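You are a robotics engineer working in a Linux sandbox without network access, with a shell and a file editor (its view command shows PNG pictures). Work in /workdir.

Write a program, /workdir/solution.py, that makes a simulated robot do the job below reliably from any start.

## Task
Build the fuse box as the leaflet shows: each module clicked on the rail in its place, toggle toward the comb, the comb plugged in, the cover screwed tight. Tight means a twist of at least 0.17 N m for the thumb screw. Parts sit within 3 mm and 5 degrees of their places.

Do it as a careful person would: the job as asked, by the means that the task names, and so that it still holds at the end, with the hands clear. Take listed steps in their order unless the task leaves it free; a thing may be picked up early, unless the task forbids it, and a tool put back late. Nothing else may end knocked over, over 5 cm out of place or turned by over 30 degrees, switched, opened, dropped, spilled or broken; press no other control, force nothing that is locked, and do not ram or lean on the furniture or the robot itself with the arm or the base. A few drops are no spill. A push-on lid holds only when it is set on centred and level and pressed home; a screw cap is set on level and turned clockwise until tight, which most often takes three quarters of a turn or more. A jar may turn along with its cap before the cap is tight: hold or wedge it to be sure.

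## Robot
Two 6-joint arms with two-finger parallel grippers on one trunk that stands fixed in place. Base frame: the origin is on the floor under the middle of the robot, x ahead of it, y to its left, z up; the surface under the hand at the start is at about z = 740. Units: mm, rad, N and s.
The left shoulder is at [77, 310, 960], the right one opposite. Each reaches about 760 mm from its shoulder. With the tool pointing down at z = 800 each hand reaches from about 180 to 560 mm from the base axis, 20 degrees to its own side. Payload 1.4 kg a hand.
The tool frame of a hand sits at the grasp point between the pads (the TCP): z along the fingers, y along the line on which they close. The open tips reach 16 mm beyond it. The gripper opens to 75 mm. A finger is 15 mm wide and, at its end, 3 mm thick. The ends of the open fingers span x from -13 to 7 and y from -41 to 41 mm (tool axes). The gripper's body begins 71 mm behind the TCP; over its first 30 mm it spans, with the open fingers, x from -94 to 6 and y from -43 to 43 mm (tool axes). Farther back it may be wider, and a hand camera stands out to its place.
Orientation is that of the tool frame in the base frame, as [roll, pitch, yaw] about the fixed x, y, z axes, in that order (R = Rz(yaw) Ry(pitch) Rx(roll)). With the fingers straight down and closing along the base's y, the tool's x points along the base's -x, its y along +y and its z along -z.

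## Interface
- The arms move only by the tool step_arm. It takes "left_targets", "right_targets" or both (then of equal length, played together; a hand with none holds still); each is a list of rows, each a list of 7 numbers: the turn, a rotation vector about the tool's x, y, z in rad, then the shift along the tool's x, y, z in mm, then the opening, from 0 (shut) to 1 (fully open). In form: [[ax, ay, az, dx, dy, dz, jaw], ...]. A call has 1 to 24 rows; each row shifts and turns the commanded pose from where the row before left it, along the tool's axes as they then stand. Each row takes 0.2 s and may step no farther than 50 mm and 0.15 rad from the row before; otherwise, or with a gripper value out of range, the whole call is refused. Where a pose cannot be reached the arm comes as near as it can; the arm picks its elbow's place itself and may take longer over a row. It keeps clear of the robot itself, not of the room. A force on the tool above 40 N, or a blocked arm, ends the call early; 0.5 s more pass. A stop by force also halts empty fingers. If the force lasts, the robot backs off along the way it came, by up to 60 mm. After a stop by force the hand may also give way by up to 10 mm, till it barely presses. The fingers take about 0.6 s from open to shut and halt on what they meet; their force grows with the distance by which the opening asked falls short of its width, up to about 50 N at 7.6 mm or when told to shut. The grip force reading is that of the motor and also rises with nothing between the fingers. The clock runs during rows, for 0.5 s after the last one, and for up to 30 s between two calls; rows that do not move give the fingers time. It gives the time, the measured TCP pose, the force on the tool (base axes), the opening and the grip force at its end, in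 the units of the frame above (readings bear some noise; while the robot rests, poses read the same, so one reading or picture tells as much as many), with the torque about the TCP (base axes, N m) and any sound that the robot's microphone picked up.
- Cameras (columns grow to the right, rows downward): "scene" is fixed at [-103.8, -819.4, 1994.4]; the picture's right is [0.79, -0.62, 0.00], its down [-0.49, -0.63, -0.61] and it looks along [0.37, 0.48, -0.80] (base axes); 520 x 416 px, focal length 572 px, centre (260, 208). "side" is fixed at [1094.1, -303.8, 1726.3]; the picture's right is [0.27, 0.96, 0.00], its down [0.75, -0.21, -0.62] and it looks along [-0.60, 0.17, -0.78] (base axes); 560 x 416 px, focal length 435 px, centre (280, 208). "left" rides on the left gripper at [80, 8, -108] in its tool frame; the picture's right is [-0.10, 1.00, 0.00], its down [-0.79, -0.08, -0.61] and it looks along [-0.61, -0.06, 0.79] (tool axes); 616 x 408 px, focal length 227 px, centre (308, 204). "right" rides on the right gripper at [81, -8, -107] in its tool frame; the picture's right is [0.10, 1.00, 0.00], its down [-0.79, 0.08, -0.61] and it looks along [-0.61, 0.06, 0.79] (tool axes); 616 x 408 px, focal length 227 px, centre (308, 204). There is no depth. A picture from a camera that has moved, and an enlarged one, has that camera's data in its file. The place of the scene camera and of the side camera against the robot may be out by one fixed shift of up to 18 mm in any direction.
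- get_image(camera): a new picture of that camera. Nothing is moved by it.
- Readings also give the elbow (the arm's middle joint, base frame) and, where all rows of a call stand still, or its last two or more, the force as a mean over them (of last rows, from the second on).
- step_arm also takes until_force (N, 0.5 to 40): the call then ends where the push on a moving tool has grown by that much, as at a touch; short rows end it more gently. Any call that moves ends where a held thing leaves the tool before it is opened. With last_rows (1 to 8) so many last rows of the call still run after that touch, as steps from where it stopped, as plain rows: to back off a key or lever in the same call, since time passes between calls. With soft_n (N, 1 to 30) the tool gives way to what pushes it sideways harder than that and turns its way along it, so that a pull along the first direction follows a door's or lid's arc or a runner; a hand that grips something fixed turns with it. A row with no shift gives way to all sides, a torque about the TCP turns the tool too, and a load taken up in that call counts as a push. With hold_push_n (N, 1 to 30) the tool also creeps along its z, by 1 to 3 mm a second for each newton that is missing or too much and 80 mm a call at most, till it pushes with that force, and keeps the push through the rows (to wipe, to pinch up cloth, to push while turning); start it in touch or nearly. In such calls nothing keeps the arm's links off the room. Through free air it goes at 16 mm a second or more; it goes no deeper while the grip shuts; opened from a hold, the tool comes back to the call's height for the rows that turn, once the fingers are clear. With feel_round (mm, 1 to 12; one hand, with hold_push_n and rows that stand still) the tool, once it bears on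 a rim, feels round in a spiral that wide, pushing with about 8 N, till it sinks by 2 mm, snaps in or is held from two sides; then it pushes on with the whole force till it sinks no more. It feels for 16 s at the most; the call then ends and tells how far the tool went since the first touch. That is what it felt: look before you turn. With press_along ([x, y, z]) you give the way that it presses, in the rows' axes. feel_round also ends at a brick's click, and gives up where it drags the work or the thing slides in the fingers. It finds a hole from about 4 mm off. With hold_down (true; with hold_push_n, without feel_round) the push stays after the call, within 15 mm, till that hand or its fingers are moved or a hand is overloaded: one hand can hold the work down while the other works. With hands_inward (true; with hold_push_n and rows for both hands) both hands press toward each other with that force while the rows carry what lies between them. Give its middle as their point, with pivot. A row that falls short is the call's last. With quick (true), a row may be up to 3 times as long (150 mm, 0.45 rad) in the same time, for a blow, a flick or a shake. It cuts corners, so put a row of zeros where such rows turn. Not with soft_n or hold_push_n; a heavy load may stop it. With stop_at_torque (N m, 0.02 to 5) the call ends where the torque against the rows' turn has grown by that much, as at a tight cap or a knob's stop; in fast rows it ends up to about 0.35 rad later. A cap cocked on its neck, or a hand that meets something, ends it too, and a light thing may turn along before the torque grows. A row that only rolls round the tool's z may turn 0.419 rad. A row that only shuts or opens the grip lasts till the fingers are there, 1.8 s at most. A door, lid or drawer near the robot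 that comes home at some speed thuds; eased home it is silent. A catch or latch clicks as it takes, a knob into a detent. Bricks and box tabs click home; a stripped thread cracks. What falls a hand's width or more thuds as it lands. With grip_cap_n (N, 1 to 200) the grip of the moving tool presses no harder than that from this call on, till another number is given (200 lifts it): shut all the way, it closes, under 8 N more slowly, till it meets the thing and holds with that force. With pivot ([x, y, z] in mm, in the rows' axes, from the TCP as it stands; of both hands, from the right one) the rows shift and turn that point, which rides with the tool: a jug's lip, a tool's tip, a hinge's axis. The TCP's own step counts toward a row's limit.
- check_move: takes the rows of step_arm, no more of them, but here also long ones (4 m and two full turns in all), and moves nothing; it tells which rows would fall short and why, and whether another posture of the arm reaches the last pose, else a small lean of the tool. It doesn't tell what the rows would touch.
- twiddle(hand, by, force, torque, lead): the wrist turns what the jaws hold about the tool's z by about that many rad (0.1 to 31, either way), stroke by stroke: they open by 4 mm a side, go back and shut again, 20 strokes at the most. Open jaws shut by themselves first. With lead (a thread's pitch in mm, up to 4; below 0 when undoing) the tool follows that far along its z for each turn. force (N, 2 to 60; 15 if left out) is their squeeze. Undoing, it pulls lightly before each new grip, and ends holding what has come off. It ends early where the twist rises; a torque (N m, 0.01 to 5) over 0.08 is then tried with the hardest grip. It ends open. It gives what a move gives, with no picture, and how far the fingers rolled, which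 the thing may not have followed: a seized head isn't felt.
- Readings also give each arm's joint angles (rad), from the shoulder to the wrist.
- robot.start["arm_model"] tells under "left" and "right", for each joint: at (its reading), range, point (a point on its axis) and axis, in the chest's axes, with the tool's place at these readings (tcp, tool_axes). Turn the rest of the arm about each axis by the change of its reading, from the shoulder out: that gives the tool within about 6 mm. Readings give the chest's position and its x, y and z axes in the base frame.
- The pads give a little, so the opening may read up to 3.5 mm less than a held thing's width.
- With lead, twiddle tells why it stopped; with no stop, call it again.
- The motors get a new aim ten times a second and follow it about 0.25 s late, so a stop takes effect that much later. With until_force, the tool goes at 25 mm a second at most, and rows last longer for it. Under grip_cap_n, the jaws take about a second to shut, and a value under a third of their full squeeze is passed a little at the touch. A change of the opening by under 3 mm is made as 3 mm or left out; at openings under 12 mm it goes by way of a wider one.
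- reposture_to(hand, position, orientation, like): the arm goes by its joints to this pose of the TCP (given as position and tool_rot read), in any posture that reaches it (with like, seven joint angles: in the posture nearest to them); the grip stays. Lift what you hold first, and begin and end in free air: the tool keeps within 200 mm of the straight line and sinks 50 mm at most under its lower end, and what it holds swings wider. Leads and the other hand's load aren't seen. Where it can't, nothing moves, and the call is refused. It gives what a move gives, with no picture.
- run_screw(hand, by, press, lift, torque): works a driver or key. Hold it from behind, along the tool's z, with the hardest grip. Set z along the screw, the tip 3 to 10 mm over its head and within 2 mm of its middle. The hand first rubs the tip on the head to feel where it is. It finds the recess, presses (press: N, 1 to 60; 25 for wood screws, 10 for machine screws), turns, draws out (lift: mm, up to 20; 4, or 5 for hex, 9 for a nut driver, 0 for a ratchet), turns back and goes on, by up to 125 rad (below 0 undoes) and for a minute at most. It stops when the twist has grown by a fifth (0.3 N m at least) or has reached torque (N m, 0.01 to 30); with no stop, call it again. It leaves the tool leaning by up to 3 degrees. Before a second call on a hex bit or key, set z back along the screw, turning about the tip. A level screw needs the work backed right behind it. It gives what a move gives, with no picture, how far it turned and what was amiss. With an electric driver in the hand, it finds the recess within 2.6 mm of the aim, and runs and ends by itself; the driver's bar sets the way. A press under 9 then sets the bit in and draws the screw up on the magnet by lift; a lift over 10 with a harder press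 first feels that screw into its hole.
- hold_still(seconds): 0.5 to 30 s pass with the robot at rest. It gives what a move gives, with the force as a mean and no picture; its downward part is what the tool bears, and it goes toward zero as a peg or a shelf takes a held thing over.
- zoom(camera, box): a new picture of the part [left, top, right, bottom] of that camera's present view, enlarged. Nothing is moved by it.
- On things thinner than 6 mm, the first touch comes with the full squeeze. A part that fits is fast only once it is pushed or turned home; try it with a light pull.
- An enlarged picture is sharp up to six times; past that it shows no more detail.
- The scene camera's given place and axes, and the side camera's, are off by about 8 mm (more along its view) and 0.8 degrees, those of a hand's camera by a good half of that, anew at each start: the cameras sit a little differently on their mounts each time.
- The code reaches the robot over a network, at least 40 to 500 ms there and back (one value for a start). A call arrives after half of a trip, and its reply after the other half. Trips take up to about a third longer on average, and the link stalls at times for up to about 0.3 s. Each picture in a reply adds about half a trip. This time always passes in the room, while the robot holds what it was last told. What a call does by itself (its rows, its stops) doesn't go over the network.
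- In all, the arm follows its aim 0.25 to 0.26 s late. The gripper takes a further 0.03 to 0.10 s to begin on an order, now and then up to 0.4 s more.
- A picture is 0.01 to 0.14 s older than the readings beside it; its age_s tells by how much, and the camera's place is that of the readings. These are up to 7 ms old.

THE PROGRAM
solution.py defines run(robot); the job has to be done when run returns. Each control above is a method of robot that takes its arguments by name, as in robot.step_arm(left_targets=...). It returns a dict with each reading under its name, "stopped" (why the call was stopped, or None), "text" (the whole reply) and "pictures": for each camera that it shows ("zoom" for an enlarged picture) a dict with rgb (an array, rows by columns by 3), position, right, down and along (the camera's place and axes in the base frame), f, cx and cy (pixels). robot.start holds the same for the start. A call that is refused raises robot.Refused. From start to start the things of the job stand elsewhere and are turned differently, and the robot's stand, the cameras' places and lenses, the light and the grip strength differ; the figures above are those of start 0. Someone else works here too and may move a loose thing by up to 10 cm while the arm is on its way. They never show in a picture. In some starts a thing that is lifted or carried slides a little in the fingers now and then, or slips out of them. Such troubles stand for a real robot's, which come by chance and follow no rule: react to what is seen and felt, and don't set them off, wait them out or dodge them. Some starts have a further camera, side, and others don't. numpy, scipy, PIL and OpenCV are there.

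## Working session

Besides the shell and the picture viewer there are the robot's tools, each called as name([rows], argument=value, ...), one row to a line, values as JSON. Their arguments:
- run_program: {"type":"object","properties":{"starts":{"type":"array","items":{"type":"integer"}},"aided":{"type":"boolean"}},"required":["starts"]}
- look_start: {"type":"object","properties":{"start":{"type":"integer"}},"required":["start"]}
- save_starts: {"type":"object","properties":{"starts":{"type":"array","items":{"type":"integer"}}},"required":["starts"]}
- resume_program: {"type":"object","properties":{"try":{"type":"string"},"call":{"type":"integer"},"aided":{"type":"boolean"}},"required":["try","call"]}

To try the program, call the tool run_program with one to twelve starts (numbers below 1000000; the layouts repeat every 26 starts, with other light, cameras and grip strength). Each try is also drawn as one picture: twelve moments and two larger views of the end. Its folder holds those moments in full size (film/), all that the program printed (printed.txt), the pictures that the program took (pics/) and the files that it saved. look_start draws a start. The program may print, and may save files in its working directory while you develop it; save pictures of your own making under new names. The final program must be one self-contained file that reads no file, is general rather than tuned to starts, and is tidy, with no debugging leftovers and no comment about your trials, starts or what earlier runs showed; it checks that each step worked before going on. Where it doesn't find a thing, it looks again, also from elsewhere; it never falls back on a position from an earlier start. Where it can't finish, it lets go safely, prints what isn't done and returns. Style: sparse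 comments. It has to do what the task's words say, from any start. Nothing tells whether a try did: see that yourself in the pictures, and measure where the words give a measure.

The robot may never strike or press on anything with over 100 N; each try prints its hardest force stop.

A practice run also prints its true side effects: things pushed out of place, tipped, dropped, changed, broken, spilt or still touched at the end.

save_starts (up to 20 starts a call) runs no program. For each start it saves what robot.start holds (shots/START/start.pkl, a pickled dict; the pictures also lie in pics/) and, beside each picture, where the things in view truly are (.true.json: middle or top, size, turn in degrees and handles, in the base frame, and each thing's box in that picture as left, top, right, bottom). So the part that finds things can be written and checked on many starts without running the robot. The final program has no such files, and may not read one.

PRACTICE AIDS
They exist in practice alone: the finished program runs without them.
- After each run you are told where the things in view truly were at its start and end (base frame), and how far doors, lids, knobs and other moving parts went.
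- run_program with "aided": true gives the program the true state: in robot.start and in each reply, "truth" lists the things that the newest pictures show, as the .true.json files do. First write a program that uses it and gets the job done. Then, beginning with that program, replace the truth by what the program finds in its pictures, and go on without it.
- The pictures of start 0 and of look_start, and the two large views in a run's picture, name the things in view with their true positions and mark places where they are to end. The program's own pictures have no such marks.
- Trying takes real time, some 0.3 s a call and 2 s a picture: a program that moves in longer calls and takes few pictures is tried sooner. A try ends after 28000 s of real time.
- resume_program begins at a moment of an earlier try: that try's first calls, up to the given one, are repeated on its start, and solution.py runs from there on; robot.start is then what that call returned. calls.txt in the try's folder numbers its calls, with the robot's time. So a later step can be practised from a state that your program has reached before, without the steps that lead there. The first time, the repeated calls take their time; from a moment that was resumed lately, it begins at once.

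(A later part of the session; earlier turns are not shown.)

```bash
cd /workdir; ls; ls w w/src w/exp; wc -l w/src/*.py solution.py; cat solution.py
```

```text
pics
runs
shots
solution.py
start0
w
w:
__pycache__
a.png
b.png
c.png
exp
k0.py
m.png
o.png
o2.png
s.png
src
util.py
v.png

w/exp:
__pycache__
a.log
an1.py
an2.py
an3.py
an4.py
an5.py
an6.py
an7.py
an8.py
b.log
base.py
boxfit.pkl
cal2.pkl
cal21.pkl
cover_opt.py
det0.pkl
det11.pkl
det13.pkl
det14.pkl
det17.pkl
det2.pkl
det20.pkl
det22.pkl
det25.pkl
det6.pkl
det7.pkl
det9.pkl
dev.py
dims.py
m_box.py
m_box2.py
m_fing.py
m_parts.py
maps.py
off.py
par.sh
t1.py
t2.py
t3.py
t4.py
t5.py
t6.py
t7.py
t8.py
t9.py
viz.py

w/src:
__pycache__
a_geom.py
b_shape.py
c_models.py
d_fit.py
e_arm.py
f_scene.py
  170 w/src/a_geom.py
  151 w/src/b_shape.py
   86 w/src/c_models.py
  337 w/src/d_fit.py
  209 w/src/e_arm.py
  278 w/src/f_scene.py
   19 solution.py
 1250 total
import sys; sys.path.insert(0,'/workdir/w/exp')
from dev import *
def keep(v,kind): return dict(kind=kind,arm=v.arm.name,joints=v.joints,width=v.arm.width,pic=dict(rgb=v.rgb,f=v.f,cx=v.c[0]+.5,cy=v.c[1]+.5))
def run(robot):
    S=Scene(robot);out=[];b=tr(robot,'fuse box');S.box.T=pose([*b['centre'][:2],740],rot(Z*b['yaw']*DEG));mounts=[]
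    import io,contextlib
    with contextlib.redirect_stdout(io.StringIO()):
      for a in S.arms:
        e=a.sign;a.find_mount();mounts.append(a.mount);a.grip(10)
        for hd,r,z,tilt,roll in [(-25,270,1000,0,45),(-5,310,1090,20,45),(30,410,1030,15,45),(-5,380,1040,15,-45)]:
            hd*=e;go(a,down([60+r*math.cos(hd*DEG),e*300+r*math.sin(hd*DEG),z],hd+roll*e,tilt,hd));out.append(keep(a.scan(),'scan'))
        c=S.box.middle
        for yw,tilt,dist in((-60,15,150),(0,20,330),(55,22,150)):
            hd=heading(c-[60,e*300,0])/DEG
            T=down([0,0,0],hd+yw*e,tilt,hd);ray=T[:3,:3]@unit([-.35,0,1]);eye=c-ray*(dist+130);T[:3,3]=eye-T[:3,:3]@a.mount[:3,3]
            while a.kin.inverse(T)[1]<.1: T=turn(rot(Z*hd*DEG)@-Y*.03,c)@T
            go(a,T);v=a.look(apply(S.box.T,BOX.corners),35);out.append(keep(v,'box'))
        go(a,down([240,e*480,1020],e*45,5,e*45))
    pickle.dump(dict(views=out,mounts=mounts,truth=robot.start['truth'],start={k:v for k,v in robot.start.items()}),open('survey.pkl','wb'))
```

```bash
cd /workdir/w; cat src/a_geom.py src/b_shape.py
```

```text
import copy
import itertools
import math

import cv2
import numpy as np
from scipy.spatial import ConvexHull
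from scipy.spatial.transform import Rotation

TABLE = 740.0
X, Y, Z = np.eye(3)
DEG = math.pi / 180


# ---------------------------------------------------------------- rigid poses

def unit(v):
    v = np.asarray(v, float)
    return v / max(np.linalg.norm(v), 1e-12)


def rot(vector):
    return cv2.Rodrigues(np.asarray(vector, float))[0]


def rotvec(R):
    return Rotation.from_matrix(R[:3, :3]).as_rotvec()


def pose(p=(0, 0, 0), R=None):
    T = np.eye(4)
    T[:3, 3] = p
    if R is not None:
        T[:3, :3] = R
    return T


def inv(T):
    return pose(-T[:3, :3].T @ T[:3, 3], T[:3, :3].T)


def apply(T, points):
    return np.asarray(points, float) @ T[:3, :3].T + T[:3, 3]


def shift(x=0.0, y=0.0, z=0.0):
    return pose((x, y, z))


def turn(vector, about=(0, 0, 0)):
    R = rot(vector)
    about = np.asarray(about, float)
    return pose(about - R @ about, R)


def gap(A, B):
    """Distance and angle between two poses."""
    cos = (np.sum(A[:3, :3] * B[:3, :3]) - 1) / 2
    return float(np.linalg.norm(A[:3, 3] - B[:3, 3])), math.acos(min(1.0, max(-1.0, cos)))


def blend(A, B, t):
    R = rot(t * rotvec(B[:3, :3] @ A[:3, :3].T)) @ A[:3, :3]
    return pose((1 - t) * A[:3, 3] + t * B[:3, 3], R)


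def angle_between(a, b):
    return math.acos(min(1.0, max(-1.0, float(unit(a) @ unit(b)))))


def swing(a, b):
    """The smallest rotation that takes direction a to direction b."""
    axis = np.cross(a, b)
    if np.linalg.norm(axis) < 1e-9:
        axis = np.cross(a, X if abs(a[0]) < 0.9 else Y)
    return rot(unit(axis) * angle_between(a, b))


def wrap(a):
    return (a + math.pi) % (2 * math.pi) - math.pi


def heading(v):
    return math.atan2(v[1], v[0])


def tool_pose(p, along, closing):
    z = unit(along)
    y = unit(closing - z * (z @ closing))
    return pose(p, np.column_stack([np.cross(y, z), y, z]))


# ---------------------------------------------------------------- kinematics

class Kinematics:
    """Closed-form model of one arm. Angles are counted from the posture with
    the upper arm upright, the forearm ahead and the tool pointing down."""

    REST = np.array([0, 0, 1, 1, 1, 0]) * math.pi / 2
    AXES = np.array([Z, Y, Y, Y, X, Z])
    DOWN = np.diag([-1.0, 1.0, -1.0])
    REAL = [0, 1, 3, 4, 5, 6]

    def __init__(self, model, chest):
        T = np.eye(4)
        points, axes = [], []
        for k, j in enumerate(self.REAL):
            axis, point = unit(model["axis"][j]), np.array(model["point"][j])
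            points.append(apply(T, point) + chest)
            axes.append(T[:3, :3] @ axis)
            T = T @ turn(axis * (self.REST[k] - model["at"][j]), point)
        self.points = np.array(points)
        self.sign = np.sign(np.sum(np.array(axes) * self.AXES, axis=1))
        self.tcp = apply(T, model["tcp"]) + chest
        ends = (np.array(model["range"])[self.REAL] - self.REST[:, None]) * self.sign[:, None]
        self.low, self.high = ends.min(axis=1), ends.max(axis=1)
        p = self.points
        self.wrist = np.array([p[5, 0], p[5, 1], p[4, 2]])
        self.upper = p[2, 2] - p[1, 2]
        self.fore = math.hypot(p[3, 0] - p[2, 0], p[3, 2] - p[2, 2])
        self.bend = math.atan2(p[3, 0] - p[2, 0], p[3, 2] - p[2, 2])
        self.low[2] = max(self.low[2], 0.14 - self.bend)

    def angles(self, readings):
        return (np.array(readings)[self.REAL] - self.REST) * self.sign

    def readings(self, q):
        return np.insert(q * self.sign + self.REST, 2, 0.0).tolist()

    def chain(self, q):
        """Joint places, joint axes and the tool pose."""
        R, p = np.eye(3), np.zeros(3)
        points, axes = np.empty((6, 3)), np.empty((6, 3))
        for k in range(6):
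            points[k], axes[k] = R @ self.points[k] + p, R @ self.AXES[k]
            R = R @ rot(self.AXES[k] * q[k])
            p = points[k] - R @ self.points[k]
        return points, axes, pose(R @ self.tcp + p, R @ self.DOWN)

    def forward(self, q):
        return self.chain(q)[2]

    def jacobian(self, q):
        points, axes, T = self.chain(q)
        return np.vstack([np.cross(axes, T[:3, 3] - points).T, axes.T])

    def clamp(self, q):
        return np.clip(q, self.low + 0.004, self.high - 0.004)

    def inverse(self, T, offset=0.0):
        """Joint angles for tool poses (one or many), and how far they are inside the arm's limits."""
        R = T[..., :3, :3] * self.DOWN.diagonal()
        base = self.points[0]
        x, y, z = np.moveaxis(T[..., :3, 3] + R @ (self.wrist - self.tcp) - base * [1, 1, 0], -1, 0)
        yaw = np.arctan2(y, x)
        c, s = np.cos(yaw), np.sin(yaw)
        across = c[..., None] * R[..., 1, :] - s[..., None] * R[..., 0, :]
        lean = np.arcsin(np.clip(-across[..., 2], -1, 1))
        pitch = np.arctan2(c * R[..., 0, 2] + s * R[..., 1, 2], R[..., 2, 2])
        roll = np.arctan2(across[..., 0], across[..., 1])
        drop = self.points[3, 2] - self.wrist[2]
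        r = np.hypot(x, y) + drop * np.sin(pitch) - (self.points[1, 0] - base[0])
        h = z + drop * np.cos(pitch) - self.points[1, 2]
        d = np.hypot(r, h)
        elbow = np.arccos(np.clip((d * d - self.upper ** 2 - self.fore ** 2) / (2 * self.upper * self.fore), -1, 1))
        shoulder = np.arctan2(r, h) - np.arctan2(self.fore * np.sin(elbow), self.upper + self.fore * np.cos(elbow))
        hand = wrap(pitch - shoulder - elbow + self.bend + 1.5) - 1.5
        q = np.stack([yaw, shoulder, elbow - self.bend, hand, lean, roll], axis=-1)
        inside = np.minimum(q - offset - self.low, self.high - q + offset).min(axis=-1)
        return q, np.minimum(inside, (self.upper + self.fore - d) / 120)
from a_geom import *

# ---------------------------------------------------------------- solid models

# Paint: chroma (red-green, yellow-blue), the share of it left in glare, and the range of brightness.
PAINTS = {
    "white": (-0.08, -0.09, -0.2, 45, 999),
    "black": (-0.07, -0.12, -0.2, 0, 160),
    "steel": (0.0, 0.0, 0.0, 0, 999),
    "wood": (0.10, 0.27, 0.5, 25, 999),
    "blue": (-0.23, -0.52, 0.3, 30, 999),
    "green": (-0.56, 0.27, 0.3, 30, 999),
    "red": (0.72, 0.36, 0.5, 40, 999),
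    "orange": (0.40, 0.53, 0.65, 40, 999),
    "yellow": (0.13, 0.68, 0.5, 40, 999),
    "copper": (0.46, 0.46, 0.6, 25, 999),
    "any": (0.0, 0.0, 0.0, 0, 999),
}
PAINT = {name: k for k, name in enumerate(PAINTS)}
PAINT_TABLE = np.array(list(PAINTS.values()), np.float32)
ANY = PAINT["any"]


def chroma(rgb):
    r, g, b = rgb[..., 0], rgb[..., 1], rgb[..., 2]
    top = np.maximum(np.maximum(r, g), b)
    return (r - g) / (top + 20), ((r + g) / 2 - b) / (top + 20), top


def likeness(rgb, paint):
    """How well colours agree with paints, from 0 to 1."""
    u, v, top = chroma(rgb)
    pu, pv, least, low, high = np.moveaxis(PAINT_TABLE[paint], -1, 0)
    share = np.clip((u * pu + v * pv) / (pu * pu + pv * pv + 1e-6), least, 1.25)
    off = ((u - share * pu) ** 2 + (v - share * pv) ** 2) / 0.11 ** 2
    off = off + (np.maximum(np.maximum(low - top, top - high), 0) / 30) ** 2
    glare = np.where((top > 245) & (high > 245), 0.5, 0.0)
    return np.where(paint == ANY, 1.0, np.maximum(1 / (1 + off * off), glare))


class Solid:
    """A convex piece. Flat marks are seen but not bumped into; plain pieces show no edges."""

    def __init__(self, corners, paint, flat=False, plain=False):
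        self.corners = np.array(corners, float)
        self.paint, self.flat, self.plain = PAINT[paint], flat, plain
        hull = ConvexHull(self.corners)
        faces = hull.equations
        self.planes = faces[np.sort(np.unique(np.round(faces, 4) + 0.0, axis=0, return_index=True)[1])]
        self.edges = []
        for i, others in enumerate(hull.neighbors):
            for k, j in enumerate(others):
                if i < j and faces[i, :3] @ faces[j, :3] < 0.99999 and not plain:
                    a, b = self.corners[np.delete(hull.simplices[i], k)]
                    self.edges.append((a, b, faces[i, :3], faces[j, :3]))


def block(x, y, z, paint, **kind):
    x, y, z = (np.array([-v, v]) if np.isscalar(v) else v for v in (x, y, z))
    return Solid(list(itertools.product(x, y, z)), paint, **kind)


def drum(a, b, radius, paint, **kind):
    a, b = np.array(a, float), np.array(b, float)
    sides = 12 if radius < 6 else 20
    t = np.arange(sides) * 2 * math.pi / sides
    ring = np.column_stack([np.cos(t), np.sin(t), 0 * t]) * radius * 3 / (2 + math.cos(math.pi / sides))
    ring = ring @ swing(Z, unit(b - a)).T
    return Solid(np.vstack([a + ring, b + ring]), paint, **kind)


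def spot(p, normal, radius, paint):
    return drum(np.array(p) - 0.6 * normal, np.array(p) + 0.04 * normal, radius, paint, flat=True)


def label(x, y, z, paint):
    return block(x, y, (z - 0.6, z + 0.04), paint, flat=True)


def frame(x, y, inner_x, inner_y, z, paint):
    return [block(x, (y[0], inner_y[0]), z, paint), block(x, (inner_y[1], y[1]), z, paint),
            block((x[0], inner_x[0]), inner_y, z, paint), block((inner_x[1], x[1]), inner_y, z, paint)]


def span(middle, width):
    return middle - width / 2, middle + width / 2


class Shape:
    """A union of convex solids."""

    def __init__(self, solids):
        self.solids = solids
        self.planes = np.vstack([s.planes for s in solids])
        counts = [len(s.planes) for s in solids]
        self.first = np.cumsum([0] + counts[:-1])
        self.owner = np.repeat(np.arange(len(solids)), counts)
        self.paints = np.array([s.paint for s in solids])
        self.edges = np.array([e for s in solids for e in s.edges]).reshape(-1, 4, 3)
        self.corners = np.vstack([s.corners for s in solids if not s.flat])
        self.low, self.high = self.corners.min(axis=0), self.corners.max(axis=0)
        self.middle = (self.low + self.high) / 2
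        self.radius = float(np.linalg.norm(self.corners - self.middle, axis=1).max())
        self.bulk = Shape([s for s in solids if not s.flat]) if any(s.flat for s in solids) else self
        self._skin = None

    def cast(self, eye, rays, swell=0.0, faces=False):
        """Inverse depth of the first hit of each ray (0 for none), with its paint and normal if asked."""
        away = swell - self.planes[:, 3] - self.planes[:, :3] @ eye
        away[np.abs(away) < 1e-3] = 1e-3
        w = (self.planes[:, :3] / away[:, None]).astype(np.float32) @ rays.T.astype(np.float32)
        back = (away > 0)[:, None]
        entries = np.where(back, np.float32(1e6), w)
        near = np.minimum.reduceat(entries, self.first, axis=0)
        far = np.maximum.reduceat(np.where(back, w, np.float32(0)), self.first, axis=0)
        near = np.where(near > np.maximum(far, 0), near, 0)
        solid = near.argmax(axis=0)
        depth = near[solid, np.arange(len(rays))]
        if not faces:
            return depth
        plane = ((entries == depth) & (self.owner[:, None] == solid)).argmax(axis=0)
        return depth, np.where(depth > 0, self.paints[solid], -1), self.planes[plane, :3]

    def distance(self, points, enough):
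        """A lower bound of the signed distance of points from the shape, up to what is enough."""
        out, bulk = np.full(len(points), float(enough)), self.bulk
        near = np.all((points > self.low - enough) & (points < self.high + enough), axis=1)
        if near.any():
            d = bulk.planes[:, :3].astype(np.float32) @ points[near].T.astype(np.float32) + bulk.planes[:, 3:].astype(np.float32)
            out[near] = np.minimum(np.maximum.reduceat(d, bulk.first, axis=0).min(axis=0), enough)
        return out

    @property
    def skin(self):
        """Points along all edges."""
        if self._skin is None:
            step = max(5.0, self.radius / 14)
            points = np.vstack([np.linspace(a, b, int(np.linalg.norm(b - a) / step) + 2) for a, b, _, _ in self.bulk.edges])
            self._skin = points[np.unique(np.round(points / 2.5), axis=0, return_index=True)[1]]
        return self._skin


def clearance(bodies, others, enough=25.0):
    """The least distance between two sets of placed shapes."""
    least = enough
    for (shape, T, *_), (other, U, *_) in itertools.product(bodies, others):
        M = inv(U) @ T
        middle = apply(M, shape.middle)
        if np.linalg.norm(middle - np.clip(middle, other.low, other.high)) < shape.radius + least:
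            least = min(other.distance(apply(M, shape.skin), least).min(), shape.distance(apply(inv(M), other.skin), least).min())
    return least
```

```bash
cd /workdir/w; cat src/c_models.py src/d_fit.py
```

```text
from b_shape import *

# ---------------------------------------------------------------- the things of the job
# Each is modelled as it sits in the finished box: x along the rail, y toward the bars, z up.

FLOOR, SEAT, RAIL_Y, RAIL_TOP, PITCH = 21.0, 23.0, -12.0, 28.5, 18.0
WALL_TOP, POST_X, POST_TOP = 43.0, 110.0, 89.0
SOCKET_X, SOCKET_Y, SOCKET_TOP = 46.0, 58.0, 29.5
SHOULDER, NOSE, PIN_Y, PIN = 50.0, 72.0, -32.0, 9.6
COVER_TOP, RIB_TOP, RIBS_Y = 54.5, 71.5, (-51.2, 27.2)
RATINGS = ("orange", "blue", "blue", "yellow", "yellow", "red")


def box_shape():
    s = [block(150, 105, (0, 17.5), "wood"), block(127, 82, (17.5, FLOOR), "white", plain=True),
         block(85, span(RAIL_Y, 35), (FLOOR, RAIL_TOP), "steel")]
    s += frame((-130, 130), (-85, 85), (-127, 127), (-82, 82), (17.5, WALL_TOP), "white")
    for e in (-1, 1):
        s += [drum((e * POST_X, 0, FLOOR), (e * POST_X, 0, POST_TOP), 8.1, "white"),
              spot((e * POST_X, 0, POST_TOP), Z, 2.7, "black"),
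              block(span(e * 76.4, 7.5), span(RAIL_Y, 30), (RAIL_TOP, 42.7), "black"),
              block(span(e * SOCKET_X, 70.8), span(SOCKET_Y, 12.8), (FLOOR - 0.5, FLOOR + 0.1), "any", flat=True, plain=True)]
        s += frame(span(e * SOCKET_X, 77), span(SOCKET_Y, 19), span(e * SOCKET_X, 70.8), span(SOCKET_Y, 12.8),
                   (FLOOR, SOCKET_TOP), "white")
    s += [label(span((k - 1.5) * PITCH, 17), span(38.2, 15), FLOOR, c) for k, c in enumerate(RATINGS)]
    return Shape(s)


def module_shape(width, colour):
    w, hole = width / 2, (width - 17.5) / 2
    return Shape([block(w, 41, (7.4, SHOULDER), "white"), block(w, (-41, -17.9), (0, 7.4), "white"),
                  block(w, (17.9, 41), (0, 7.4), "white"), block(w - 0.2, 22.4, (SHOULDER, NOSE), colour),
                  block(w - 3.4, (-14.2, -7.5), (NOSE, 79.2), "black"), label(w - 1.8, (-17, 1), NOSE, "black"),
                  spot((hole, PIN_Y, SHOULDER), Z, 3.1, "black"), spot((hole, -PIN_Y, SHOULDER), Z, 3.0, "steel")])


def bar_shape(colour):
    s = [block(35, 5.95, (0, 28), colour)]
    for x in (np.arange(6) - 2.5) * 11.1:
        s += [spot((x, 0, 28), Z, 3.0, "any")] + [spot((x, e * 5.95, 18.6), e * Y, 2.5, "black") for e in (-1, 1)]
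    return Shape(s)


def comb_shape():
    pins = [drum((k * PITCH, 0, 0.2), (k * PITCH, 0, PIN), 1.7, "copper") for k in range(-3, 4)]
    return Shape([block(60.8, (-14.2, 3.8), (PIN, 12), "copper"), block(60.8, (-14.2, -7.6), (12, 24), "black")] + pins)


def cover_shape():
    s = frame((-134, 134), (-89, 89), (-131, 131), (-86, 86), (0, COVER_TOP), "white")
    s += frame((-131, 131), (-86, 86), (-72.9, 72.9), span(RAIL_Y, 46.6), (COVER_TOP - 3, COVER_TOP), "white")
    s += [block(72.5, span(y, 6.2), (COVER_TOP, RIB_TOP - 0.5), "white") for y in RIBS_Y]
    s += [spot((e * POST_X, 0, COVER_TOP), Z, 3.2, "black") for e in (-1, 1)]
    sign = [(-100, 47.5), (-70, 47.5), (-85, 73.3)]
    s.append(Solid([(x, y, COVER_TOP + z) for x, y in sign for z in (-0.6, 0.04)], "yellow", flat=True))
    return Shape(s)


BOX, COMB, COVER = box_shape(), comb_shape(), cover_shape()
MODULE = module_shape(35.4, "white")
BREAKERS = {colour: module_shape(17.5, colour) for colour in RATINGS}
BARS = {colour: bar_shape(colour) for colour in ("blue", "green")}
SCREW = Shape([drum((0, 0, 18), (0, 0, 29.8), 12.2, "black"), drum((0, 0, 0), (0, 0, 18), 2.2, "steel")])

BREAKER_BOARD = Shape([block(105, 145, (0, 12), "wood")] + [block(span(x, 4), span(22, 70), (12, 18), "wood") for x in (-76.5, -34)])
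COVER_BOARD = Shape([block(140, 145, (0, 12), "wood"), block((-97, -85), (3, 133), (12, 28), "wood")]
                    + [drum((-100, y, 12), (-100, y, 28), 8, "wood") for y in (-60, -120)]
                    + [block((-107, -103), span(y, 12), (12, 24), "wood") for y in (37, 91)])

FINGER_LEVELS = ((16, 4.5, -3, 0.4, 2.6), (14, 6.5, -5.2, 0, 2.9), (-13.3, 6.9, -30.3, 0.7, 7.5),
                 (-45, 6.6, -60, 2.9, 21), (-63, 7, -93, 3, 23))
FINGERS = {}


def fingers(width):
    """Both fingers at an opening, in the tool frame."""
    half = round(width * 2) / 4
    if half not in FINGERS:
        rings = [[(x, y + half, z) for x in (front, back) for y in (inner, outer)] for z, front, back, inner, outer in FINGER_LEVELS]
        FINGERS[half] = Shape([Solid(np.array(a + b) * [1, e, 1], "black") for a, b in zip(rings, rings[1:]) for e in (-1, 1)])
    return FINGERS[half]


PALM = Shape([block((-94, 9), 52, (-84, -58), "black"), drum((-44, 0, -84), (-44, 0, -200), 34, "black")])
HAND = Shape(PALM.solids + [block((0, 104), 30, (-140, -100), "black")])
TRUNK = Shape([block((-100, 182), 432, (780, 880), "black"), block((-100, 110), 350, (880, 1300), "black")])
from b_shape import *

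# ---------------------------------------------------------------- pictures and model fitting

class Guess:
    """A pose under estimation, with its prior. Without a spread it is held fixed."""

    def __init__(self, T, mm=None, deg=None, about=(0, 0, 0)):
        self.T, self.prior, self.about = T.copy(), T.copy(), np.array(about, float)
        self.weight = None
        if mm is not None:
            spread = np.concatenate([np.broadcast_to(mm, 3), np.broadcast_to(deg, 3) * DEG])
            self.weight = np.diag(1 / spread ** 2)

    def centre(self):
        return apply(self.T, self.about)

    def offset(self):
        return np.concatenate([self.centre() - apply(self.prior, self.about), rotvec(self.T[:3, :3] @ self.prior[:3, :3].T)])

    def nudge(self, d):
        self.T = shift(*d[:3]) @ turn(d[3:], self.centre()) @ self.T


def camera_pose(picture):
    R = np.column_stack([picture["right"], picture["down"], picture["along"]]).astype(float)
    u, _, vt = np.linalg.svd(R)
    return pose(picture["position"], u @ vt)


def find_blobs(image, paint):
    u, v, top = chroma(image)
    if paint in ("black", "white", "wood"):
        small = cv2.resize(image, None, fx=0.25, fy=0.25, interpolation=cv2.INTER_AREA).clip(0, 255).astype(np.uint8)
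        around = cv2.resize(cv2.medianBlur(small, 41), image.shape[1::-1]).astype(np.float32) + 10
        if paint == "black":
            masks = [(top < share * around.max(axis=2)) & (v < tint) for share, tint in ((0.6, 0.12), (0.8, 0.02))]
        elif paint == "white":
            masks = [(image[..., 2] > share * around[..., 2]) & (np.hypot(u, v) < 0.13) for share in (1.0, 1.3)]
        else:
            masks = [cv2.GaussianBlur(v - 2.2 * u, (0, 0), 2) * (v > 0.13) * (v < 0.42) * (top > 60) > least for least in (0.02, 0.07)]
    else:
        pu, pv = PAINTS[paint][:2]
        size = math.hypot(pu, pv)
        share, off = (u * pu + v * pv) / size ** 2, np.abs(u * pv - v * pu) / size
        masks = [(share > least) & (off < 0.04 + 0.14 * share) & (top > 45) for least in (0.55, 0.75)]
    found = []
    for mask in masks:
        mask = cv2.morphologyEx(mask.astype(np.uint8), cv2.MORPH_CLOSE, np.ones((3, 3)))
        _, _, stats, middles = cv2.connectedComponentsWithStats(cv2.morphologyEx(mask, cv2.MORPH_OPEN, np.ones((2, 2))))
        found += [(2 * middle, 4.0 * area) for middle, area in zip(middles[1:], stats[1:, 4]) if area > 10]
    return found


class View:
    """A picture with the estimate of the pose that it was taken from."""

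    def __init__(self, picture, eye, gains=1.0):
        self.f, self.c = float(picture["f"]), np.array([picture["cx"], picture["cy"]]) - 0.5
        self.rgb = np.asarray(picture["rgb"])
        self.size = np.array(self.rgb.shape[1::-1])
        self.eye, self.riders = eye, []
        self.balance(gains)

    def balance(self, gains):
        self.gains, self._levels, self._blobs = np.float32(gains), [], {}

    def blobs(self, paint):
        """Patches of a paint: the middle and the area of each, in pixels."""
        if paint not in self._blobs:
            self._blobs[paint] = find_blobs(self.level(1).astype(np.float32), paint)
        return self._blobs[paint]

    def level(self, k):
        if not self._levels:
            raw = self.rgb.astype(np.float32)
            glare = np.clip((raw.min(axis=2, keepdims=True) - 215) / 30, 0, 1)
            raw *= self.gains + glare * (1 - self.gains)
            self._levels.append(cv2.convertScaleAbs(cv2.GaussianBlur(raw, (0, 0), 0.6)))
        while len(self._levels) <= k:
            self._levels.append(cv2.pyrDown(self._levels[-1]))
        return self._levels[k]

    def sample(self, uv, k=0):
        flat = (uv / 2 ** k).reshape(len(uv), -1, 2).astype(np.float32)
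        out = cv2.remap(self.level(k), flat, None, cv2.INTER_LINEAR, borderMode=cv2.BORDER_REPLICATE)
        return out.reshape(*uv.shape[:-1], 3).astype(np.float32)

    def pixels(self, local):
        return local[..., :2] / np.maximum(local[..., 2:], 1e-3) * self.f + self.c

    def project(self, points):
        return self.pixels(apply(inv(self.eye.T), points))

    def rays(self, uv):
        uv = np.asarray(uv, float)
        return np.concatenate([(uv - self.c) / self.f, np.ones((*uv.shape[:-1], 1))], axis=-1)

    def on_level(self, uv, height):
        d = self.rays(uv) @ self.eye.T[:3, :3].T
        return self.eye.T[:3, 3] + d * (height - self.eye.T[2, 3]) / np.minimum(d[..., 2:], -1e-3)

    def scale(self, point):
        """Pixels per mm at a point."""
        return self.f / max(apply(inv(self.eye.T), point)[2], 40.0)

    def inside(self, uv, border=3):
        return np.all((uv > border) & (uv < self.size - 1 - border), axis=-1)

    def hidden(self, local, others):
        """Which points (camera frame) lie behind other shapes."""
        out = np.zeros(len(local), bool)
        if not len(local):
            return out
        C = inv(self.eye.T)
        directions = local / np.linalg.norm(local, axis=1, keepdims=True)
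        for shape, T, swell in self.riders + [(s, C @ T, w) for s, T, w in others]:
            middle = apply(T, shape.middle)
            reach, radius = np.linalg.norm(middle), shape.radius + 2 * swell
            near = ~out
            if reach > radius:
                near &= directions @ middle > math.sqrt(reach ** 2 - radius ** 2)
            if near.any():
                back = inv(T)
                out[near] = shape.bulk.cast(back[:3, 3], local[near] @ back[:3, :3].T, swell) > 1
        return out


class Outline:
    """The points of a shape's edges that a view should show, with the paints on both sides."""

    def __init__(self, view, shape, T, others=(), k=0, most=260):
        M = inv(view.eye.T) @ T
        back = inv(M)
        eye = back[:3, 3]
        a, b, n1, n2 = np.moveaxis(shape.edges, 1, 0)
        front1, front2 = np.sum((eye - a) * n1, axis=1) > 0, np.sum((eye - a) * n2, axis=1) > 0
        smooth = np.sum(n1 * n2, axis=1) > 0.8
        index = np.flatnonzero(np.where(smooth, front1 ^ front2, front1 | front2))
        a, b = a[index], b[index]
        depth = np.maximum(apply(M, (a + b) / 2)[:, 2], 90)
        length = np.linalg.norm((b - a) @ M[:2, :3].T, axis=1) * view.f / depth
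        ends = np.cumsum(length)
        at = np.arange(0.5, ends[-1], max(3.0 * 2 ** k, ends[-1] / (2.2 * most)))
        which = np.searchsorted(ends, at)
        share = 1 - (ends[which] - at) / length[which]
        points = a[which] + share[:, None] * (b - a)[which]
        local = apply(M, points)
        keep = np.flatnonzero((local[:, 2] > 30) & view.inside(view.pixels(local)))
        self.wanted = 0
        if len(keep):
            keep = keep[shape.cast(eye, points[keep] - eye) < 1 + 0.35 / local[keep, 2]]
            self.wanted = len(keep)
            keep = keep[~view.hidden(local[keep], others)]
        self.count = 0
        if not len(keep):
            return
        uv = view.pixels(local[keep])
        along = view.pixels(local[keep] + 1e-3 * (b - a)[which[keep]] @ M[:3, :3].T) - uv
        normal = along[:, ::-1] * [1, -1] / (np.linalg.norm(along, axis=1, keepdims=True) + 1e-12)
        side = 2.0 * 2 ** k * normal
        _, paint, faces = shape.cast(eye, view.rays(np.vstack([uv - side, uv + side])) @ back[:3, :3].T, faces=True)
        paint, faces = paint.reshape(2, -1), faces.reshape(2, -1, 3)
        same = paint[0] == paint[1]
        good = ~same | ((np.sum(faces[0] * faces[1], axis=1) < 0.75) & (paint[0] >= 0))
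        self.shown = len(keep) / self.wanted
        keep = keep[good]
        self.count = len(keep)
        self.points, self.uv, self.normal, self.paint = points[keep], uv[good], normal[good], paint[:, good]
        self.edge, self.share = index[which[keep]], share[keep]
        lit = (faces[1] - faces[0])[good] @ T[2, :3]
        self.lighter = np.where(same[good] & (np.abs(lit) > 0.6), np.sign(lit), 0)
        black = (self.paint == PAINT["black"]).astype(int)
        self.lighter = np.where(same[good], self.lighter, black[0] - black[1])

    def measure(self, view, k, reach):
        """Edges found along each normal: their offsets in pixels and how well each fits."""
        step = 2 ** k
        s = np.arange(-reach - 2, reach + 3) * step
        line = self.uv[:, None] + s[None, :, None] * self.normal[:, None]
        along = 1.3 * step * (self.normal[:, ::-1] * [1, -1])[:, None]
        before, on, after = view.sample(line - along, k), view.sample(line, k), view.sample(line + along, k)
        colour = (before + on + after) / 3
        rise = colour[:, 2:] - colour[:, :-2]
        noise = 5 + 0.045 * colour[:, 1:-1].mean(axis=2)
        across = np.sqrt(np.mean(rise ** 2, axis=2) + 2 * np.var(rise, axis=2))
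        lengthwise = np.sqrt(np.mean((after - before)[:, 2:-2] ** 2, axis=2))
        left, mid, right = across[:, :-2], across[:, 1:-1], across[:, 2:]
        self.offsets = s[2:-2] + step * np.clip(0.5 * (left - right) / np.minimum(left - 2 * mid + right, -1e-3), -0.5, 0.5)
        fit = ((mid >= left) & (mid > right)) * mid ** 2 / (mid ** 2 + noise[:, 1:-1] ** 2 + 2 * lengthwise ** 2)
        fit *= np.where(rise[:, 1:-1].sum(axis=2) * self.lighter[:, None] < 0, 0.35, 1.0)
        sides = colour[:, :-4], colour[:, 4:]
        for own, other in ((0, 1), (1, 0)):
            paint = np.where(self.paint[own] < 0, ANY, self.paint[own])[:, None]
            fit *= 0.2 + 0.8 * likeness(sides[own], paint)
            tinted = (self.paint[other] != self.paint[own])[:, None] & (PAINT_TABLE[paint, 2] > 0)
            fit *= np.where(tinted, 1 - 0.5 * likeness(sides[other], paint), 1.0)
        self.fits = fit * view.inside(line[:, 2:-2], 1)

    def score(self, width=1.2):
        return float(np.max(self.fits * np.exp(-0.5 * (self.offsets / width) ** 2), axis=1).mean())


def edge_slopes(view, outline, world):
    """Change of each edge offset (pixels) with a shift of its point in the base frame."""
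    local = apply(inv(view.eye.T), world)
    n = outline.normal
    slope = np.column_stack([n, -np.sum(n * local[:, :2], axis=1) / local[:, 2]]) * view.f / local[:, 2:]
    return slope @ view.eye.T[:3, :3].T


def fit(sights, mm, least=0.0):
    """Adjusts the poses of shapes and cameras so that model edges meet picture edges.

    sights: (view, shape, guess, shapes in the way); mm: how far off the edges may be at first."""
    free = list({id(g): g for view, _, guess, _ in sights for g in (guess, view.eye) if g.weight is not None}.values())
    column = {id(g): slice(6 * i, 6 * i + 6) for i, g in enumerate(free)}
    scales = [view.scale(apply(guess.T, shape.middle)) for view, shape, guess, _ in sights]
    information = np.zeros((6 * len(free),) * 2)
    while True:
        last = mm * max(scales) < 3.5 or mm <= least
        terms = []
        for (view, shape, guess, others), scale in zip(sights, scales):
            pixels = max(mm * scale, 2.0)
            k = int(np.clip(math.ceil(math.log2(pixels / 9)), 0, 2))
            outline = Outline(view, shape, guess.T, others, k)
            if outline.count < 4:
                continue
            outline.measure(view, k, min(14, math.ceil(pixels / 2 ** k) + 1))
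            world = apply(guess.T, outline.points)
            slope = edge_slopes(view, outline, world)
            J = np.zeros((outline.count, 6 * len(free)))
            for g, sign in ((guess, 1), (view.eye, -1)):
                if g.weight is not None:
                    J[:, column[id(g)]] = sign * np.hstack([slope, np.cross(world - g.centre(), slope)])
            terms.append((outline, J, pixels, 2 ** k))
        prior, pull = np.zeros_like(information), np.zeros(6 * len(free))
        for g in free:
            prior[column[id(g)], column[id(g)]] = g.weight
            pull[column[id(g)]] = -g.weight @ g.offset()
        d = np.zeros(6 * len(free))
        for share in (0.6, 0.6, 0.45, 0.45, 0.33, 0.33, 0.25, 0.25):
            information, target = prior.copy(), pull.copy()
            for outline, J, pixels, step in terms:
                width = max(share * pixels, 0.6 * step)
                w = outline.fits * np.exp(-0.5 * ((outline.offsets - (J @ d)[:, None]) / width) ** 2)
                total = w.sum(axis=1) + 1e-9
                weight = total / (total + 0.2) / (2 * width + 0.3) ** 2
                information += J.T @ (J * weight[:, None])
                target += J.T @ (weight * (w * outline.offsets).sum(axis=1) / total)
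            d = np.linalg.solve(information, target)
        for g in free:
            g.nudge(d[column[id(g)]])
        if last:
            break
        mm *= 0.45
    if free:
        covariance = np.linalg.inv(information)
        for g in free:
            g.covariance = covariance[column[id(g)], column[id(g)]]


def agreement(view, shape, T, others=()):
    """How well a view shows a shape at a pose (0 to 1), and on how many edge points that rests."""
    outline = Outline(view, shape, T, others)
    if outline.count < 6:
        return 0.0, 0
    outline.measure(view, 0, 3)
    return outline.score(max(1.1, 0.35 * view.scale(apply(T, shape.middle)))), outline.count


class Finder:
    """Slides shapes over a picture, to find poses that are too far off for fitting."""

    BINS = 8

    def __init__(self, view, shape, middle, mm):
        scale = view.scale(middle)
        self.view, self.shape, self.mm = view, shape, mm
        self.k = k = int(np.clip(round(math.log2(scale * np.clip(max(shape.radius / 24, mm / 25), 0.9, 4.5))), 0, 3))
        image, pad = view.level(k), (1.5 * shape.radius + mm) * scale / 2 ** k + 8
        centre, size = view.project(middle) / 2 ** k, np.array(image.shape[1::-1])
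        self.corner = np.clip(centre - pad, 0, size - 8).astype(int)
        (left, top), (right, bottom) = self.corner, np.clip(centre + pad, self.corner + 8, size).astype(int)
        self.image = image[top:bottom, left:right].astype(np.float32)
        gx, gy = cv2.Sobel(self.image, -1, 1, 0, scale=0.25), cv2.Sobel(self.image, -1, 0, 1, scale=0.25)
        xx, yy, xy = (gx * gx).mean(axis=2), (gy * gy).mean(axis=2), (gx * gy).mean(axis=2)
        power = xx + yy + (8 + 0.06 * self.image.mean(axis=2)) ** 2
        self.edges = []
        for a in np.arange(self.BINS) * math.pi / self.BINS:
            c, s = math.cos(a), math.sin(a)
            response = ((c * c * xx + s * s * yy + 2 * c * s * xy) / power) ** 3
            self.edges.append(cv2.GaussianBlur(response.astype(np.float32), (0, 0), 0.9))
        self.paints = {}

    def paint_map(self, paint):
        if paint not in self.paints:
            self.paints[paint] = likeness(self.image, np.array(paint)).astype(np.float32)
        return self.paints[paint]

    @staticmethod
    def gather(image, uv, reach, blank):
        """Sum of an image over points, for every shift within reach."""
        low, high = uv.min(axis=0) - reach, uv.max(axis=0) + reach + 1
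        M = np.float32([[1, 0, -low[0]], [0, 1, -low[1]]])
        part = cv2.warpAffine(image, M, tuple(int(v) for v in high - low), flags=cv2.INTER_NEAREST, borderValue=blank)
        windows = np.lib.stride_tricks.sliding_window_view(part, (2 * reach + 1,) * 2)
        at = uv - low - reach
        return windows[at[:, 1], at[:, 0]].sum(axis=0)

    def slide(self, T, others=()):
        """The best score for shifts of a pose on its level, and the pose that gives it."""
        view, shape, step = self.view, self.shape, 2 ** self.k
        outline = Outline(view, shape, T, others, self.k, most=130)
        if outline.count < 8:
            return 0.0, T
        middle = apply(T, shape.middle)
        reach = int(min(60, self.mm * view.scale(middle) / step + 1))
        uv = outline.uv / step - self.corner
        bins = np.round(np.arctan2(outline.normal[:, 1], outline.normal[:, 0]) / math.pi * self.BINS).astype(int) % self.BINS
        cells = np.round(uv).astype(int)
        edges = sum(self.gather(self.edges[b], cells[bins == b], reach, 0.15) for b in np.unique(bins)) / outline.count
        paints = outline.paint.ravel()
        sides = np.round(np.vstack([uv - 2 * outline.normal, uv + 2 * outline.normal])).astype(int)
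        opposite = outline.paint[::-1].ravel()
        colour, total = 0.0, 1e-9
        for paint in np.unique(paints[(paints >= 0) & (paints != ANY)]):
            own, beside = paints == paint, (opposite == paint) & (paints < 0)
            weight = math.sqrt(own.sum())
            agree = self.gather(self.paint_map(paint), sides[own], reach, 0.3) / own.sum()
            if beside.any():
                agree = agree - 0.5 * self.gather(self.paint_map(paint), sides[beside], reach, 0.3) / own.sum()
            colour, total = colour + weight * agree, total + weight
        score = edges * (0.25 + np.maximum(colour / total, 0))
        row, col = np.unravel_index(score.argmax(), score.shape)
        moved = view.on_level(view.project(middle) + (np.array([col, row]) - reach) * step, middle[2])
        return float(score[row, col]), shift(*moved - middle) @ T
```

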